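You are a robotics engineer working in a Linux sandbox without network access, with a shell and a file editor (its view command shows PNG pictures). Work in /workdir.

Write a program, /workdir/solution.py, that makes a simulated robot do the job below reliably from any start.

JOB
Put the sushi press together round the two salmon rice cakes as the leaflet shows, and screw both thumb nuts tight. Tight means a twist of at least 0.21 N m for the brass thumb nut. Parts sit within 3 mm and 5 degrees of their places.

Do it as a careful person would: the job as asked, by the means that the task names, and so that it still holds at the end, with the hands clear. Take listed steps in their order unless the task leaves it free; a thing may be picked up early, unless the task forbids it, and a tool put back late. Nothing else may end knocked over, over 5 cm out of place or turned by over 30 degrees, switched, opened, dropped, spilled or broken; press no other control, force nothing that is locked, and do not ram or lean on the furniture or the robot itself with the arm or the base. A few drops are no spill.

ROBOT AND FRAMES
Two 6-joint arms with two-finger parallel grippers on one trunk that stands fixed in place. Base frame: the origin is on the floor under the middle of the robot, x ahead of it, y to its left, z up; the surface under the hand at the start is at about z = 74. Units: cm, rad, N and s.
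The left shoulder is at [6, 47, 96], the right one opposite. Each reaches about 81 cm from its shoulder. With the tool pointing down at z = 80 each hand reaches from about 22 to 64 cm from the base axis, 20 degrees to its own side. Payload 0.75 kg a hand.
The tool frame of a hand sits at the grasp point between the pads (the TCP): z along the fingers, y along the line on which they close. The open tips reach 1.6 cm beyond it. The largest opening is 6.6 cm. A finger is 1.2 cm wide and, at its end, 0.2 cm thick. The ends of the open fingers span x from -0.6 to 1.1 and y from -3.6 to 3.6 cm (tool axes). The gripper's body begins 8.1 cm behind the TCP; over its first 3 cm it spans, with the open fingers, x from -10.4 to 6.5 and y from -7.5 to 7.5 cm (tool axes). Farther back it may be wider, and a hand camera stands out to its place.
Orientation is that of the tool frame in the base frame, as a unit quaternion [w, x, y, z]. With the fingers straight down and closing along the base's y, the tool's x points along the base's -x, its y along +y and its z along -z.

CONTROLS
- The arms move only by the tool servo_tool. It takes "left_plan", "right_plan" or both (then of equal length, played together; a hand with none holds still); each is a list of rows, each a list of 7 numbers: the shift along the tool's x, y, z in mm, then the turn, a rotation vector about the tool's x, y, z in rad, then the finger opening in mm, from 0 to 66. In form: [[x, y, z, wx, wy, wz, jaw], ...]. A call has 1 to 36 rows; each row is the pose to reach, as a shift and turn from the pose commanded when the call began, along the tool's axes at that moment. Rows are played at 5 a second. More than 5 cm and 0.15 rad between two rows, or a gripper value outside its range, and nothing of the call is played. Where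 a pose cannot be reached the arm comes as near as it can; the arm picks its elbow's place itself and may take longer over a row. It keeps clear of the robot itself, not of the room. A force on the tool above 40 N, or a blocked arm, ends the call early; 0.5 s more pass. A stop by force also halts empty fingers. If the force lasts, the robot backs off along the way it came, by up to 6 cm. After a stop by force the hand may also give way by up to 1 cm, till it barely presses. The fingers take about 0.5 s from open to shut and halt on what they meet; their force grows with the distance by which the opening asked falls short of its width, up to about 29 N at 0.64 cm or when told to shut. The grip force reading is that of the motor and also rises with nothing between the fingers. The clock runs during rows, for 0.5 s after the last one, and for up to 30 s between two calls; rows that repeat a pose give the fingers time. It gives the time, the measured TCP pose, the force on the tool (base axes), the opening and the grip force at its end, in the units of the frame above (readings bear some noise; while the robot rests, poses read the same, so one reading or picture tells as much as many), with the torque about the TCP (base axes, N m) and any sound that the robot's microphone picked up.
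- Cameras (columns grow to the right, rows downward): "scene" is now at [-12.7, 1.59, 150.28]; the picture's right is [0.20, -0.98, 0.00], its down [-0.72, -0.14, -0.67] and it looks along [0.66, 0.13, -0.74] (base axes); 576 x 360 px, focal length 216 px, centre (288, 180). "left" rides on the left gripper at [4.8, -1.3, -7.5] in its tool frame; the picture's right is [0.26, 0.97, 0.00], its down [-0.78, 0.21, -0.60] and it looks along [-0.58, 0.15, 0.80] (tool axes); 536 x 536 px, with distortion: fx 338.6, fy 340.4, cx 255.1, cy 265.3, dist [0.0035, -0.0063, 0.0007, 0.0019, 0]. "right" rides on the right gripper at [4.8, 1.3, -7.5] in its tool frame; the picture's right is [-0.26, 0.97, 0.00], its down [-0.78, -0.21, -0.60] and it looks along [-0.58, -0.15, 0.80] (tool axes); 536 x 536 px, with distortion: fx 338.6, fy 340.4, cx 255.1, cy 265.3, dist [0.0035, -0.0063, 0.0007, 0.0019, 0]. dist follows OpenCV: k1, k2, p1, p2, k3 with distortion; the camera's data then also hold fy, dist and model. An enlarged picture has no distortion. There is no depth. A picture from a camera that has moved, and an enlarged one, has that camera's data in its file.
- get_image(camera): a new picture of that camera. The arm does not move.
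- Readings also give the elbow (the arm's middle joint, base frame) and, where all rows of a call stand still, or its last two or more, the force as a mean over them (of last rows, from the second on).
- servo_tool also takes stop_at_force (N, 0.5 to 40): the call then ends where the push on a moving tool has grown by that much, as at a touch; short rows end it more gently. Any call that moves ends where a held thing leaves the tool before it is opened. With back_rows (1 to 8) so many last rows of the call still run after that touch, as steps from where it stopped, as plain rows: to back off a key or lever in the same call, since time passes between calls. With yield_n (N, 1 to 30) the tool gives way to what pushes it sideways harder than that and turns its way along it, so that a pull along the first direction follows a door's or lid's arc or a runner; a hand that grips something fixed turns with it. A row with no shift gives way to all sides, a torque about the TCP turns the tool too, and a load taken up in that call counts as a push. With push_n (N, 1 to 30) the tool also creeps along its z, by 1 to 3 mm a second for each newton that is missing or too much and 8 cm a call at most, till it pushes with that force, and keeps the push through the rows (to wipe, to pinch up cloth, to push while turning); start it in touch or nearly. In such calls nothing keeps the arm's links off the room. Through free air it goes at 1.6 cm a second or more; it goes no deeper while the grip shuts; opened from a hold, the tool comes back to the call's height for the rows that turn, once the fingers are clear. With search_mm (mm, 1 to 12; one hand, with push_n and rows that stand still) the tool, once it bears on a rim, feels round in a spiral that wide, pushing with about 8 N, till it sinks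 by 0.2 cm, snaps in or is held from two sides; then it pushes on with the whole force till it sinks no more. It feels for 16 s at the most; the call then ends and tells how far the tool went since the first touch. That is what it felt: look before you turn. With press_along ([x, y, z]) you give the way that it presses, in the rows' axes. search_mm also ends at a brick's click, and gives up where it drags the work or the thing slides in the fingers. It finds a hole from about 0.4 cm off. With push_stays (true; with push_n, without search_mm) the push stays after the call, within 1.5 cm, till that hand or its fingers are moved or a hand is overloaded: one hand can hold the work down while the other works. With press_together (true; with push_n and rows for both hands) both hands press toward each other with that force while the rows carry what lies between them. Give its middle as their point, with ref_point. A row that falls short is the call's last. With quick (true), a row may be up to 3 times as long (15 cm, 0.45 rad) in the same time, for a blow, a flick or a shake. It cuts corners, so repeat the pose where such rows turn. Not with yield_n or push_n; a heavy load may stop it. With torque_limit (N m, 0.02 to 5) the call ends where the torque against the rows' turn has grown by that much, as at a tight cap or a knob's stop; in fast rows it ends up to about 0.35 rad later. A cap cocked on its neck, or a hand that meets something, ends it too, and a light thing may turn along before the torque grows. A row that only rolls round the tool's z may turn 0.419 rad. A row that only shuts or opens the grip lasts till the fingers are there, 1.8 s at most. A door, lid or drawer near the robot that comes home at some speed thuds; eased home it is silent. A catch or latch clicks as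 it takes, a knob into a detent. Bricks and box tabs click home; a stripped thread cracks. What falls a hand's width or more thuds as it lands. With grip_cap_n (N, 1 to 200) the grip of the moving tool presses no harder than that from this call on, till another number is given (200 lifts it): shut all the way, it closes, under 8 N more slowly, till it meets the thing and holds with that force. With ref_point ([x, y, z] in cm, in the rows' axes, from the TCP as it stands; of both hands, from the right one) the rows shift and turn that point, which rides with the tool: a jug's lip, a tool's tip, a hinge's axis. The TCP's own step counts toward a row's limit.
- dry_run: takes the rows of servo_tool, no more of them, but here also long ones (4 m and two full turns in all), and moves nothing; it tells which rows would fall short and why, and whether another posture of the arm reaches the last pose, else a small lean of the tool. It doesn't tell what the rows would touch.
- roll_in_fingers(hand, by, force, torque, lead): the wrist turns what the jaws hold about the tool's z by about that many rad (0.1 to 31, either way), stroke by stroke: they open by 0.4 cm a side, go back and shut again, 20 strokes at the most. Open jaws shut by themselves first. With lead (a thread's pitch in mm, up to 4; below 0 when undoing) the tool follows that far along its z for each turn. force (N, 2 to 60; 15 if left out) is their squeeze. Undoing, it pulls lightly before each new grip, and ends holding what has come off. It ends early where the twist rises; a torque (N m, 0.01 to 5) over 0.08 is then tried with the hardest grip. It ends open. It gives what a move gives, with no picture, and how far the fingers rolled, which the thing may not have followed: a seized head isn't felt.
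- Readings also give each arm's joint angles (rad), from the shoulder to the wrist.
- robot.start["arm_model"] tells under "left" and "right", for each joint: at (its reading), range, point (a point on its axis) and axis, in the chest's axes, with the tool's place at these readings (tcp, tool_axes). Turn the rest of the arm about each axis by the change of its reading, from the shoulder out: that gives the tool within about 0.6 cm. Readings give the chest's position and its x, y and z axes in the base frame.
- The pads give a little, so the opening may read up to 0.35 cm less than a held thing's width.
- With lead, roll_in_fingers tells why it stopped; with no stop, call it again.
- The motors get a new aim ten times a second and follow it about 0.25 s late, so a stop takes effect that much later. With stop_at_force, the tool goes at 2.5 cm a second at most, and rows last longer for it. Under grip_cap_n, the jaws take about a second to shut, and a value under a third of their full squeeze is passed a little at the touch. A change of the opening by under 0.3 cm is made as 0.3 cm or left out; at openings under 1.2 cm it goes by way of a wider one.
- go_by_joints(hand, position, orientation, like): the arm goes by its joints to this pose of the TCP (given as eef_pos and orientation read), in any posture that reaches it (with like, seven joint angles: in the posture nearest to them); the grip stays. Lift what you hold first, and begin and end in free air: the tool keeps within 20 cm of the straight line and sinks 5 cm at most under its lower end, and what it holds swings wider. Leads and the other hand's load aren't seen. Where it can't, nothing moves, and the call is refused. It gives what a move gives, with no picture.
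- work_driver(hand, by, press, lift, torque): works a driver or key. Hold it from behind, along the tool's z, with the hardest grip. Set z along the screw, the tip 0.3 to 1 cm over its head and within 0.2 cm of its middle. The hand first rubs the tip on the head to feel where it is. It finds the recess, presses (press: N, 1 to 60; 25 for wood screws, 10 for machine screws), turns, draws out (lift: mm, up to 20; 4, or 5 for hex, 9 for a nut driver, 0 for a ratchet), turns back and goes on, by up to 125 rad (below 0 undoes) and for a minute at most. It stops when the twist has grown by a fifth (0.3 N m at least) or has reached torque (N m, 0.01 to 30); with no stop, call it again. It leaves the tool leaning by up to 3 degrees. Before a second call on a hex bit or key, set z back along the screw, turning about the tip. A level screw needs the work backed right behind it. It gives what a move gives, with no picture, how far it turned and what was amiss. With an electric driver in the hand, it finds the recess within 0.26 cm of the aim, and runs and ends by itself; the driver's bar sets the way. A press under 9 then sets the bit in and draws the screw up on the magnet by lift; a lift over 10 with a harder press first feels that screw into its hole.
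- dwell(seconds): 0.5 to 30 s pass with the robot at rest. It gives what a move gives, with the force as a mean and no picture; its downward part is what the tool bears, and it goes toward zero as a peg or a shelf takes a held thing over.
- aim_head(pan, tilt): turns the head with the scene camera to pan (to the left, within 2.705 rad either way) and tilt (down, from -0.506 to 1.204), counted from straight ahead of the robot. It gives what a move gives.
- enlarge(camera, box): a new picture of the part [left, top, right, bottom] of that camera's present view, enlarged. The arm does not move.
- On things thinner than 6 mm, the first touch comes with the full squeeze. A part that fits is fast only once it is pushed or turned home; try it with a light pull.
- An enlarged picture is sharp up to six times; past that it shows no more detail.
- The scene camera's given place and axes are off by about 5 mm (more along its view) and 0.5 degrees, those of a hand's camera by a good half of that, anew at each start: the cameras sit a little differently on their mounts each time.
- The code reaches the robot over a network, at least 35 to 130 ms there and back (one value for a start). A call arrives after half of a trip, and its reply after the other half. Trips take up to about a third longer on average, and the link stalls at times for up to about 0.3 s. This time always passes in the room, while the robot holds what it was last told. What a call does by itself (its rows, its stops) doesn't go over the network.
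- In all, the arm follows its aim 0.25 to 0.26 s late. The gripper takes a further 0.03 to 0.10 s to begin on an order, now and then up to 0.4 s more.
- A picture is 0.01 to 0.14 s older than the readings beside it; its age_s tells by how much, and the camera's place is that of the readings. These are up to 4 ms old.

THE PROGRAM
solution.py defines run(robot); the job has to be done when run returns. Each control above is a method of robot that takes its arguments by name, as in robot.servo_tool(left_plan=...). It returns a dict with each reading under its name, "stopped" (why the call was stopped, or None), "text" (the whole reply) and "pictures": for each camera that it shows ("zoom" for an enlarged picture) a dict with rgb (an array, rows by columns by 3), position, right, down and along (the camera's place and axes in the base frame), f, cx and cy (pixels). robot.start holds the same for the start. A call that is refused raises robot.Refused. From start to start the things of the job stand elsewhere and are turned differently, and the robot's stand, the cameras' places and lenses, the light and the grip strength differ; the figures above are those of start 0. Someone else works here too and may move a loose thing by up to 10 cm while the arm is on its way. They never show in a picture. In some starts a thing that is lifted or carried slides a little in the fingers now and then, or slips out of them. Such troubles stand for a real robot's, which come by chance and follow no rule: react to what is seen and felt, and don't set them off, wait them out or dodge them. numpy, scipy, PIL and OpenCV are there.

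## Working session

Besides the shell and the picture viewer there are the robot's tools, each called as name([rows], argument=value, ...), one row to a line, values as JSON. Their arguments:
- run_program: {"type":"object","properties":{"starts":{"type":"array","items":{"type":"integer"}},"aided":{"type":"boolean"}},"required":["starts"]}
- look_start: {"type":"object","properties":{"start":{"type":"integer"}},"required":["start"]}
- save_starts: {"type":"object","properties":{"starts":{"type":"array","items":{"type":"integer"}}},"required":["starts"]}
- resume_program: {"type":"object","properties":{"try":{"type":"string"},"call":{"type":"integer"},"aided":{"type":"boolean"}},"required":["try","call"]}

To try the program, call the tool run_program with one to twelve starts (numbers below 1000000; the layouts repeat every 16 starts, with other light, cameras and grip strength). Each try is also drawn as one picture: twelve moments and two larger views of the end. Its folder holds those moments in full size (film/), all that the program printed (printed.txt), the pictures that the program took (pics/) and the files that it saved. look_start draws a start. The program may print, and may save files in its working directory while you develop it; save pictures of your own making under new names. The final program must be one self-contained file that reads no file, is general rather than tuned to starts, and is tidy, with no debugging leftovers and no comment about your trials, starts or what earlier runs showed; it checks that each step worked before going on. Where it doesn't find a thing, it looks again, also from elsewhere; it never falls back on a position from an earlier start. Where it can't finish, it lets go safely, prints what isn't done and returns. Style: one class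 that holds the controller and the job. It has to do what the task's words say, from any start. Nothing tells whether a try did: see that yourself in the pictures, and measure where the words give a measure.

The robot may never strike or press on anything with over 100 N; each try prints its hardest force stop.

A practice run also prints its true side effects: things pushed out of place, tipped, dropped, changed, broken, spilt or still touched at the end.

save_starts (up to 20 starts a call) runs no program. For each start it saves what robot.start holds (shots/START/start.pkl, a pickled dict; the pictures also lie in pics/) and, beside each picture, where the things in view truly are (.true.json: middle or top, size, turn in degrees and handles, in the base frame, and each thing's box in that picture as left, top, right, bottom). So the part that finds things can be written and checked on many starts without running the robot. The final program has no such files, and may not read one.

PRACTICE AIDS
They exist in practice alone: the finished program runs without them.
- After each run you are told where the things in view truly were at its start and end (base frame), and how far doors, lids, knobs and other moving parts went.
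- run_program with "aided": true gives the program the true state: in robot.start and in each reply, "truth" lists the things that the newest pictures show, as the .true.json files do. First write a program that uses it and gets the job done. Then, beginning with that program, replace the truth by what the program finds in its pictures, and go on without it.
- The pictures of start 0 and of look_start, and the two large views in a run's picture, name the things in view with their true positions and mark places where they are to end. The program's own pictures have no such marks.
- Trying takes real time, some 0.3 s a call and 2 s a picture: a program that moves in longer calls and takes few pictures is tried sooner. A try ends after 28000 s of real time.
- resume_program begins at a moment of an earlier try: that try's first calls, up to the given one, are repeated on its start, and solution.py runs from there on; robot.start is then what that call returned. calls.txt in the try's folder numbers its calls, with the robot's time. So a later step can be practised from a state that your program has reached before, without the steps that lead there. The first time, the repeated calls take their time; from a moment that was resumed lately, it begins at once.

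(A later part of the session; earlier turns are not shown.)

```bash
        self.look(arm, part, [0.2, 0.2, 0.3, 0.03, 0.03, 0.03], helpers=True)
        self.note("seated", difference(part.T, nearest_like(part.model, self.goal_of(seat), part.T)), part.support)  # DEV
        if part.support < 0.5 or mismatch(part.model, part.T, self.goal_of(seat)) > 0.3:
            raise RuntimeError(f"the {seat.name} did not go home")
        part.seat = seat

    def screw_down(self, arm, seat):
        raise KeyboardInterrupt

    # ------------------------------------------------------------ steps

    def way_to_table(self, thing, goals, grips, headroom, keep_clear=()):
        """The best way to a free spot from which the thing can then go to one of the goals."""
        others = without(self.things, thing)
        yaws = np.arange(0, np.pi if thing.model.symmetry else 0.1, np.pi / 4)
        spots = free_spots(thing.name, others + list(keep_clear), 4.0, yaws)
        onward = onward_costs(self.arms, grips, spots, goals, headroom)
        onward += 0.03 * np.array([length(T[:3, 3] - thing.T[:3, 3]) for T in spots])
        ends = [(T, onward[i]) for i in np.argsort(onward)[:150] for T in like_poses(thing.model, spots[i])]
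        return best_way(self.arms, thing, *zip(*ends), GRIPS[thing.name], others, 3.0)

    def draw_base_near(self):
        """Slides the base by its posts to where both hands reach over it, the bar first moved out of its way."""
        base = self.base
        bar = next(thing for thing in self.things if thing.name == "bar")
        path, _ = best_slide(self.arms, base, without(self.things, base, bar))
        swept = [new_thing("base", T) for T in path[::3] + path[-1:]]
        if gap_between(bulk([bar]), np.eye(4), bulk(swept), 2, False) < 1.5:
            self.put_down(self.way_to_table(bar, like_poses(bar.model, path[-1] @ SEATS[-3].local), GRIPS["bar"], 5.0, swept))
            return False
        holds = []
        for arm in self.arms:
            post = max((pose(X * x) for x in (POST_X, -POST_X)), key=lambda T: arm.side * (base.T @ T)[1, 3])
            costs = grip_strains(arm, POST_GRIPS, [T @ post for T in path], 1.0).max(axis=0) + grip_costs(POST_GRIPS)
            fixed, opened = bulk(self.things), gripper_bulk(4.0)
            for k in np.argsort(costs)[:30]:
                costs[k] += tightness(gap_between(opened, base.T @ post @ POST_GRIPS[k].T, fixed, 1.0), 1.0) - 100
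            holds.append(post @ POST_GRIPS[int(np.argmin(costs))].T)
            self.approach(arm, base, holds[-1])
            self.set_jaw(arm, 4.0)
        for arm, hold in zip(self.arms, holds):
            self.move(arm, base.T @ hold, step=1.0)
            self.settle(arm, base.T @ hold, 0.15, 0.3)
            self.set_jaw(arm, 0, grip_cap_n=FULL_GRIP)
            if abs(arm.width - 2 * POST_RADIUS) > 0.5:
                raise RuntimeError("the grip on a post failed")
        self.follow(self.arms, [[T @ hold for T in path] for hold in holds])
        for _ in range(2):
            self.follow(self.arms, [[path[-1] @ hold] for hold in holds], wound=True)
        base.T = path[-1]
        for arm in self.arms:
            self.set_jaw(arm, 4.0)
            self.move(arm, tool_of(arm) @ pose(-Z * 7), step=1.5)
        return True

    def fill(self, seat):
        goals, grips = like_poses(MODELS[seat.name], self.goal_of(seat)), grips_for(seat)
        parts = [thing for thing in self.loose() if thing.name == seat.name]
        ways = [best_way(self.arms, part, goals, np.zeros(len(goals)), grips, without(self.things, part), seat.entry + 2.5,
                         EARLY_RELEASE.get(seat.name, 0)) for part in parts]
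        way = min(filter(None, ways), key=lambda way: way.cost, default=None)
        self.note("way", seat.name, way and (way.arm.name, way.cost, way.grip.cost))  # DEV
        if way is not None and way.cost < 12:
            return self.fit_part(way, seat)
        relays = [self.way_to_table(part, goals, grips, seat.entry + 2.5) for part in parts]
        relay = min(filter(None, relays), key=lambda way: way.cost, default=None)
        self.note("relay", relay and (relay.arm.name, relay.cost, relay.goal[:3, 3]))  # DEV
        if way is not None and (relay is None or way.cost < relay.cost + 3):
            return self.fit_part(way, seat)
        if relay is None:
            raise RuntimeError(f"no way to fit the {seat.name}")
        self.put_down(relay)

    def prepare(self):
        for arm in self.arms:
            home = tool_pose(np.array([26, 52 * arm.side, 101]), 0)
            self.call("go_by_joints", hand=arm.name, position=home[:3, 3].tolist(),
                      orientation=np.roll(Rotation.from_matrix(home[:3, :3]).as_quat(), 1).tolist())
            arm.command = home
        self.call("aim_head", pan=0.08, tilt=0.86)
        self.head.T = camera_pose(self.call("get_image", camera="scene")["pictures"]["scene"])
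        for arm in self.arms:
            self.calibrate_mount(arm)

    def run(self):
        self.prepare()
        self.survey()
        while not self.draw_base_near():
            self.survey()
        for seat in SEATS:
            while not any(thing.seat is seat for thing in self.things):
                self.survey()
                self.fill(seat)


def run(robot):
    SushiPressJob(robot).run()
EOF
cat > devjob.py <<'EOF'
"""development wrapper: logs calls, fits and notes"""
import sys,os,time,traceback,pickle,copy
sys.path.insert(0,'/workdir/dev')
import p6_job, p3_find, dbg
from p6_job import *
np.set_printoptions(linewidth=200,precision=2,suppress=True)
class Dev(SushiPressJob):
    def __init__(s,robot):
        s.f=open('notes.txt','w'); s.n=0; s.t0=time.time(); s.rt=0; s.fits=0; s.steps=[]; s.tc=0; s.truth=None; os.makedirs('ov',exist_ok=True)
        def fit_(views,subjects,things,freedoms,*a):
            m=p3_find.fit(views,subjects,things,freedoms,*a); s.last_fit=(views,m,freedoms); return m
        p6_job.fit=fit_
        super().__init__(robot)
    def note(s,*a):
        print(f'[{s.n} t={s.rt:.0f} w={time.time()-s.t0:.0f}/{s.tc:.0f}]',*[round(float(x),3) if isinstance(x,(float,np.floating)) else x for x in a],file=s.f,flush=True)
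    def call(s,control,**k):
        t=time.time(); r=super().call(control,**k); s.tc+=time.time()-t; s.n+=1; s.rt=r.get('time',s.rt)
        if r.get('truth'): s.truth=r['truth']
        if r.get('stopped') or control in('roll_in_fingers',) or 'sound' in r['text'] or 'heard' in r['text']: s.note('TEXT',control,[l for l in r['text'].split('\n') if not l.startswith(('left_','right_','chest','head','time'))])
        return r
    def follow(s,arms,paths,wound=False):
        before=[tool_of(a) for a in arms]
        super().follow(arms,paths,wound)
        for a,p,b in zip(arms,paths,before):
            s.steps.append((s.n,a.name,len(p),wound,difference(p[-1],b),difference(tool_of(a),p[-1]),a.q.copy(),a.q-joints_for(a,a.command,a.q)[0],a.wrench))
            if s.verbose: s.note('   mv',a.name,len(p),'want',difference(p[-1],b)[:3],'err',difference(tool_of(a),p[-1])[:3],np.degrees(difference(tool_of(a),p[-1])[3:]).round(1),'F',a.wrench[:3])
    verbose=True
    def overlay(s,tag):
        views,m,fr=s.last_fit
        dbg.mont([dbg.overlay(v,None,m) for v in views],out=f'ov/{s.n:04d}_{tag}.jpg',cols=min(len(views),3) if len(views)!=4 else 2)
    def look(s,arm,part=None,*a,**k):
        super().look(arm,part,*a,**k); s.overlay('look')
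        fr=s.last_fit[2]; f=lambda x:(x.total[:3],np.degrees(x.total[3:]).round(1))
        s.note('look',arm.name,'hand',*f(fr[0]),*(('part',*f(fr[-1]),round(part.support,2),int(part.seen)) if part is not None else ()),
               *(('obs',*f(fr[1])) if k.get('helpers') else ()),' '.join(f'{t.name[:2]}{t.support:.1f}' for t in s.things if t.seen>10 and t.support<0.75))
    def survey(s):
        super().survey(); s.overlay('survey')
        s.note('survey',len(s.things),' '.join(f'{t.name[:2]}{t.support:.2f}' for t in s.things),p3_find.DEBUG if s.things and len(p3_find.DEBUG)<8 else ''); p3_find.DEBUG.clear()
        s.save_state()
    def save_state(s):
        th=[(t.name,t.T,None if t.seat is None else [x is t.seat for x in SEATS].index(True)) for t in s.things]
        arms=[{k:v for k,v in vars(a).items() if k!='load'} for a in s.arms]
        pickle.dump((th,arms,s.head,s.robot.start['pictures']),open(f'state_{s.n}.pkl','wb'))
    def load_state(s,path):
        th,arms,s.head,pics=pickle.load(open(path,'rb')); s.things=[]
        for n,T,k in th:
            t=new_thing(n,T); t.seat=None if k is None else SEATS[k]; s.things.append(t)
        for a,d in zip(s.arms,arms): vars(a).update(d)
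        s.robot.start['pictures']=pics
    def set_jaw(s,arm,o,**k):
        super().set_jaw(arm,o,**k)
        if o==0: s.note('grip',arm.name,arm.width)
for name in 'take put_down fit_part draw_base_near screw_down line_up lower'.split():
    def wrap_(name=name):
        orig=getattr(SushiPressJob,name)
        def f(s,*a,**k):
            s.note('>>',name,*[getattr(x,'name',x if isinstance(x,float) else '') for x in a]); return orig(s,*a,**k)
        setattr(Dev,name,f)
    wrap_()
def run(robot,script=None):
    j=Dev(robot)
    try: (script or Dev.run)(j)
    except BaseException as e:
        j.note('EXC',traceback.format_exc()); print('EXC',repr(e))
    finally:
        j.note('end'); pickle.dump(j.steps,open('steps.pkl','wb'))
EOF
cat > ../solution.py <<'EOF'
import sys; sys.path.insert(0,'/workdir/dev')
from devjob import run
EOF
cat > t_plan.py <<'EOF'
from dbg import *
from p6_job import *
import json,glob,time,sys
def layout(s):
    tr={}
    for f in glob.glob(f'/workdir/shots/{s}/pics/*.true.json'):
        d=json.load(open(f)); d=d if isinstance(d,list) else d['things']
        for t in d: tr[(t['name'],tuple(t['centre']))]=t
    return truth_things(list(tr.values()))
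class P(SushiPressJob):
    def note(s,*a): pass
    def put_down(s,w):
        print(f'  relay {w.thing.name} {w.arm.name[0]} c={w.cost:.1f} tilt={np.degrees(np.arccos(-w.grip.T[2,2])):.0f} to',w.goal[:2,3],round(np.degrees(yaw_of(w.goal))),end=';'); w.thing.T=w.goal
    def fit_part(s,w,seat):
        print(f' {seat.name[:3]} {w.arm.name[0]} {w.cost:.1f}/{np.degrees(np.arccos(-w.grip.T[2,2])):.0f}',end=';'); w.thing.T=w.goal; w.thing.seat=seat
for s in map(int,sys.argv[1:]):
    t0=time.time()
    j=P(Record(start=pickle.load(open(f'/workdir/shots/{s}/start.pkl','rb')))); j.things=layout(s)
    base=j.base; bar=next(t for t in j.things if t.name=='bar')
    path,c=best_slide(j.arms,base,without(j.things,base,bar)); print('\n',s,'station',path[-1][:2,3],round(np.degrees(yaw_of(path[-1]))),round(c,1),round(time.time()-t0,1))
    swept=[new_thing("base", T) for T in path[::3] + path[-1:]]
    j.put_down(j.way_to_table(bar, like_poses(bar.model, path[-1] @ SEATS[-3].local), GRIPS["bar"], 5.0, swept)); base.T=path[-1]
    try:
      for seat in SEATS:
        for _ in range(3):
            if not any(t.seat is seat for t in j.things): j.fill(seat)
    except RuntimeError as e: print('FAIL',e)
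    print(' time',round(time.time()-t0,1))
EOF
python3 t_find.py 17 22 | sed 's/np.float64//g;s/np.float32//g'; python3 t_plan.py 0 1 6 8 9 13
```

```text
17 15 5.0 [('leaflet', [0.68, 0.68, 0.68, 0.56]), ('base', [0.91, 0.91, 0.91, 0.91]), ('bar', [0.97, 0.97, 0.97]), ('cake', [0.76, 0.68, 0.23, 0.22]), ('cake', [0.68, 0.22]), ('platter', [0.93, 0.93, 0.91, 0.36]), ('block', [0.87, 0.85, 0.54, 0.84]), ('block', [0.85, 0.54]), ('long board', [0.92, 0.93, 0.43, 0.43]), ('long board', [0.92, 0.43, 0.91, 0.42]), ('short board', [0.89, 0.84, 0.87, 0.91]), ('short board', [0.84, 0.87]), ('short board', [0.84, 0.63]), ('nut', [0.86, 0.79]), ('nut', [0.79])]
   [('leafl', -1, (0.98)), ('base', (0.7), (0.99)), ('bar', (0.7), (1.0)), ('cake', (0.5), (0.95)), ('cake', (0.6), (0.96)), ('platt', -1, (0.97)), ('block', (0.6), (0.9)), ('block', (0.6), (0.98)), ('long ', (0.8), (0.98)), ('long ', (0.8), (0.97)), ('short', (0.7), (0.95)), ('short', (0.8), (0.92)), ('short', (0.8), (0.93)), ('nut', (0.5), (1.0)), ('nut', (0.6), (1.0))]
22 15 5.4 [('leaflet', [0.6, 0.6, 0.51, 0.59]), ('base', [0.91, 0.91, 0.91, 0.91]), ('bar', [0.97, 0.97, 0.97]), ('cake', [0.84, 0.78, 0.24, 0.42]), ('cake', [0.78, 0.42]), ('platter', [0.87, 0.87, 0.87, 0.86]), ('block', [0.88, 0.91, 0.81, 0.82]), ('block', [0.88, 0.81]), ('long board', [0.9, 0.96, 0.96, 0.43]), ('long board', [0.9, 0.93, 0.9, 0.47]), ('short board', [0.87, 0.9, 0.88, 0.87]), ('short board', [0.87, 0.88, 0.87]), ('short board', [0.87, 0.87, 0.82]), ('nut', [0.82, 0.84]), ('nut', [0.82])]
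   [('leafl', -1, (0.89)), ('base', (0.6), (0.98)), ('bar', (0.7), (1.0)), ('cake', (0.8), (0.85)), ('cake', (0.7), (0.92)), ('platt', (0.8), (0.97)), ('block', (0.7), (0.98)), ('block', (0.7), (0.93)), ('long ', (0.5), (0.99)), ('long ', (0.5), (0.95)), ('short', (0.4), (0.93)), ('short', (0.4), (0.99)), ('short', (0.5), (0.97)), ('nut', (0.7), (1.0)), ('nut', (0.7), (1.0))]

 0 station [31.   3.5] -90 6.4 0.3
  relay bar l c=1.7 tilt=6 to [48. 48.] 0; lon l 0.6/0; lon l 0.7/0; cak r 3.3/11; cak r 1.2/6; sho l 1.6/6; sho l 2.3/11; sho l 2.7/17; blo r 0.6/17; blo r 0.1/6; bar l 0.0/0;  relay nut r c=1.5 tilt=23 to [ 56. -36.] 75; nut r 0.7/0;  relay nut r c=3.2 tilt=29 to [44.  8.] 135; nut l 0.9/0; time 3.0

 1 station [31.   6.5] -90 7.4 0.3
  relay bar l c=1.6 tilt=6 to [48. 52.] 0; lon l 0.0/0; lon l 0.1/0;  relay cake r c=2.3 tilt=0 to [ 56. -40.] -45;  relay cake r c=1.6 tilt=0 to [ 56. -40.] -45;  relay cake r c=1.6 tilt=0 to [ 56. -40.] -45; cak r 1.4/11; sho l 0.8/0; sho l 1.2/6; sho l 0.2/6; blo r 1.1/23; blo r 0.2/11; bar l 0.0/0;  relay nut r c=3.3 tilt=29 to [ 56. -28.] 135; nut r 0.7/0;  relay nut r c=4.1 tilt=34 to [44.  8.] 135; nut l 0.9/0; time 4.3

 6 station [31.   6.5] -90 7.2 0.3
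  relay bar l c=1.4 tilt=6 to [48. 48.] 0; lon l 0.1/0; lon l 0.2/0;  relay cake r c=2.3 tilt=0 to [ 56. -36.] -135;  relay cake r c=1.5 tilt=0 to [ 56. -36.] -135;  relay cake r c=1.5 tilt=0 to [ 56. -36.] -135; cak r 1.3/11; sho l 1.9/11; sho l 2.6/17; sho l 1.4/17; blo r 1.1/23; blo r 0.2/11; bar l 0.0/0;  relay nut r c=0.5 tilt=17 to [ 56. -28.] 105; nut r 0.7/0;  relay nut r c=3.3 tilt=29 to [44.  4.] 105; nut l 2.3/0; time 4.4

 8 station [41.  12.5] -61 68.3 0.4
  relay bar l c=1.8 tilt=11 to [52. 52.] 0; lon l 0.0/0; lon l 0.2/0; cak l 2.8/17;  relay cake r c=6.0 tilt=6 to [ 56. -28.] -135;  relay cake r c=5.3 tilt=6 to [ 56. -28.] -135;  relay cake r c=5.3 tilt=6 to [ 56. -28.] -135; sho l 2.2/11; sho l 1.5/17; sho l 3.5/17; blo r 5.6/40; blo r 4.9/34; bar l 0.0/0;FAIL no way to fit the nut
 time 2.9

 9 station [31.   3.5] -90 6.6 0.3
  relay bar l c=1.4 tilt=6 to [48. 48.] 0; lon l 0.1/0; lon l 0.1/0; cak r 3.4/11; cak r 1.2/6; sho l 0.8/0; sho l 2.0/6; sho l 5.3/23; blo r 0.6/17; blo r 0.1/6; bar l 0.0/0;  relay nut r c=1.8 tilt=29 to [ 56. -28.] 150; nut r 0.7/0;  relay nut r c=4.7 tilt=34 to [44.  8.] 120; nut l 0.9/0; time 2.8

 13 station [31.   0.5] -90 7.4 0.3
  relay bar l c=1.5 tilt=0 to [48. 52.] 0; lon l 0.1/6; lon l 0.1/0; cak r 1.5/11; cak r 1.0/0; sho l 1.0/0; sho l 3.9/17; sho l 2.7/17; blo r 0.2/11; blo r 0.2/6; bar l 0.1/6;  relay nut r c=0.8 tilt=23 to [ 56. -28.] 30; nut r 0.7/0;  relay nut r c=3.7 tilt=34 to [44.  8.] 180; nut l 0.9/0; time 3.0
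```

```bash
cd /workdir; wc -l dev/*.py
```

```text
   40 dev/colfit.py
   28 dev/dbg.py
   66 dev/devjob.py
   84 dev/dimfit.py
   48 dev/lib0.py
   13 dev/mont.py
  316 dev/p1_geom.py
  291 dev/p2_see.py
  126 dev/p3_find.py
  119 dev/p4_arm.py
  182 dev/p5_plan.py
  432 dev/p6_job.py
   21 dev/t_find.py
   28 dev/t_plan.py
 1794 total
```

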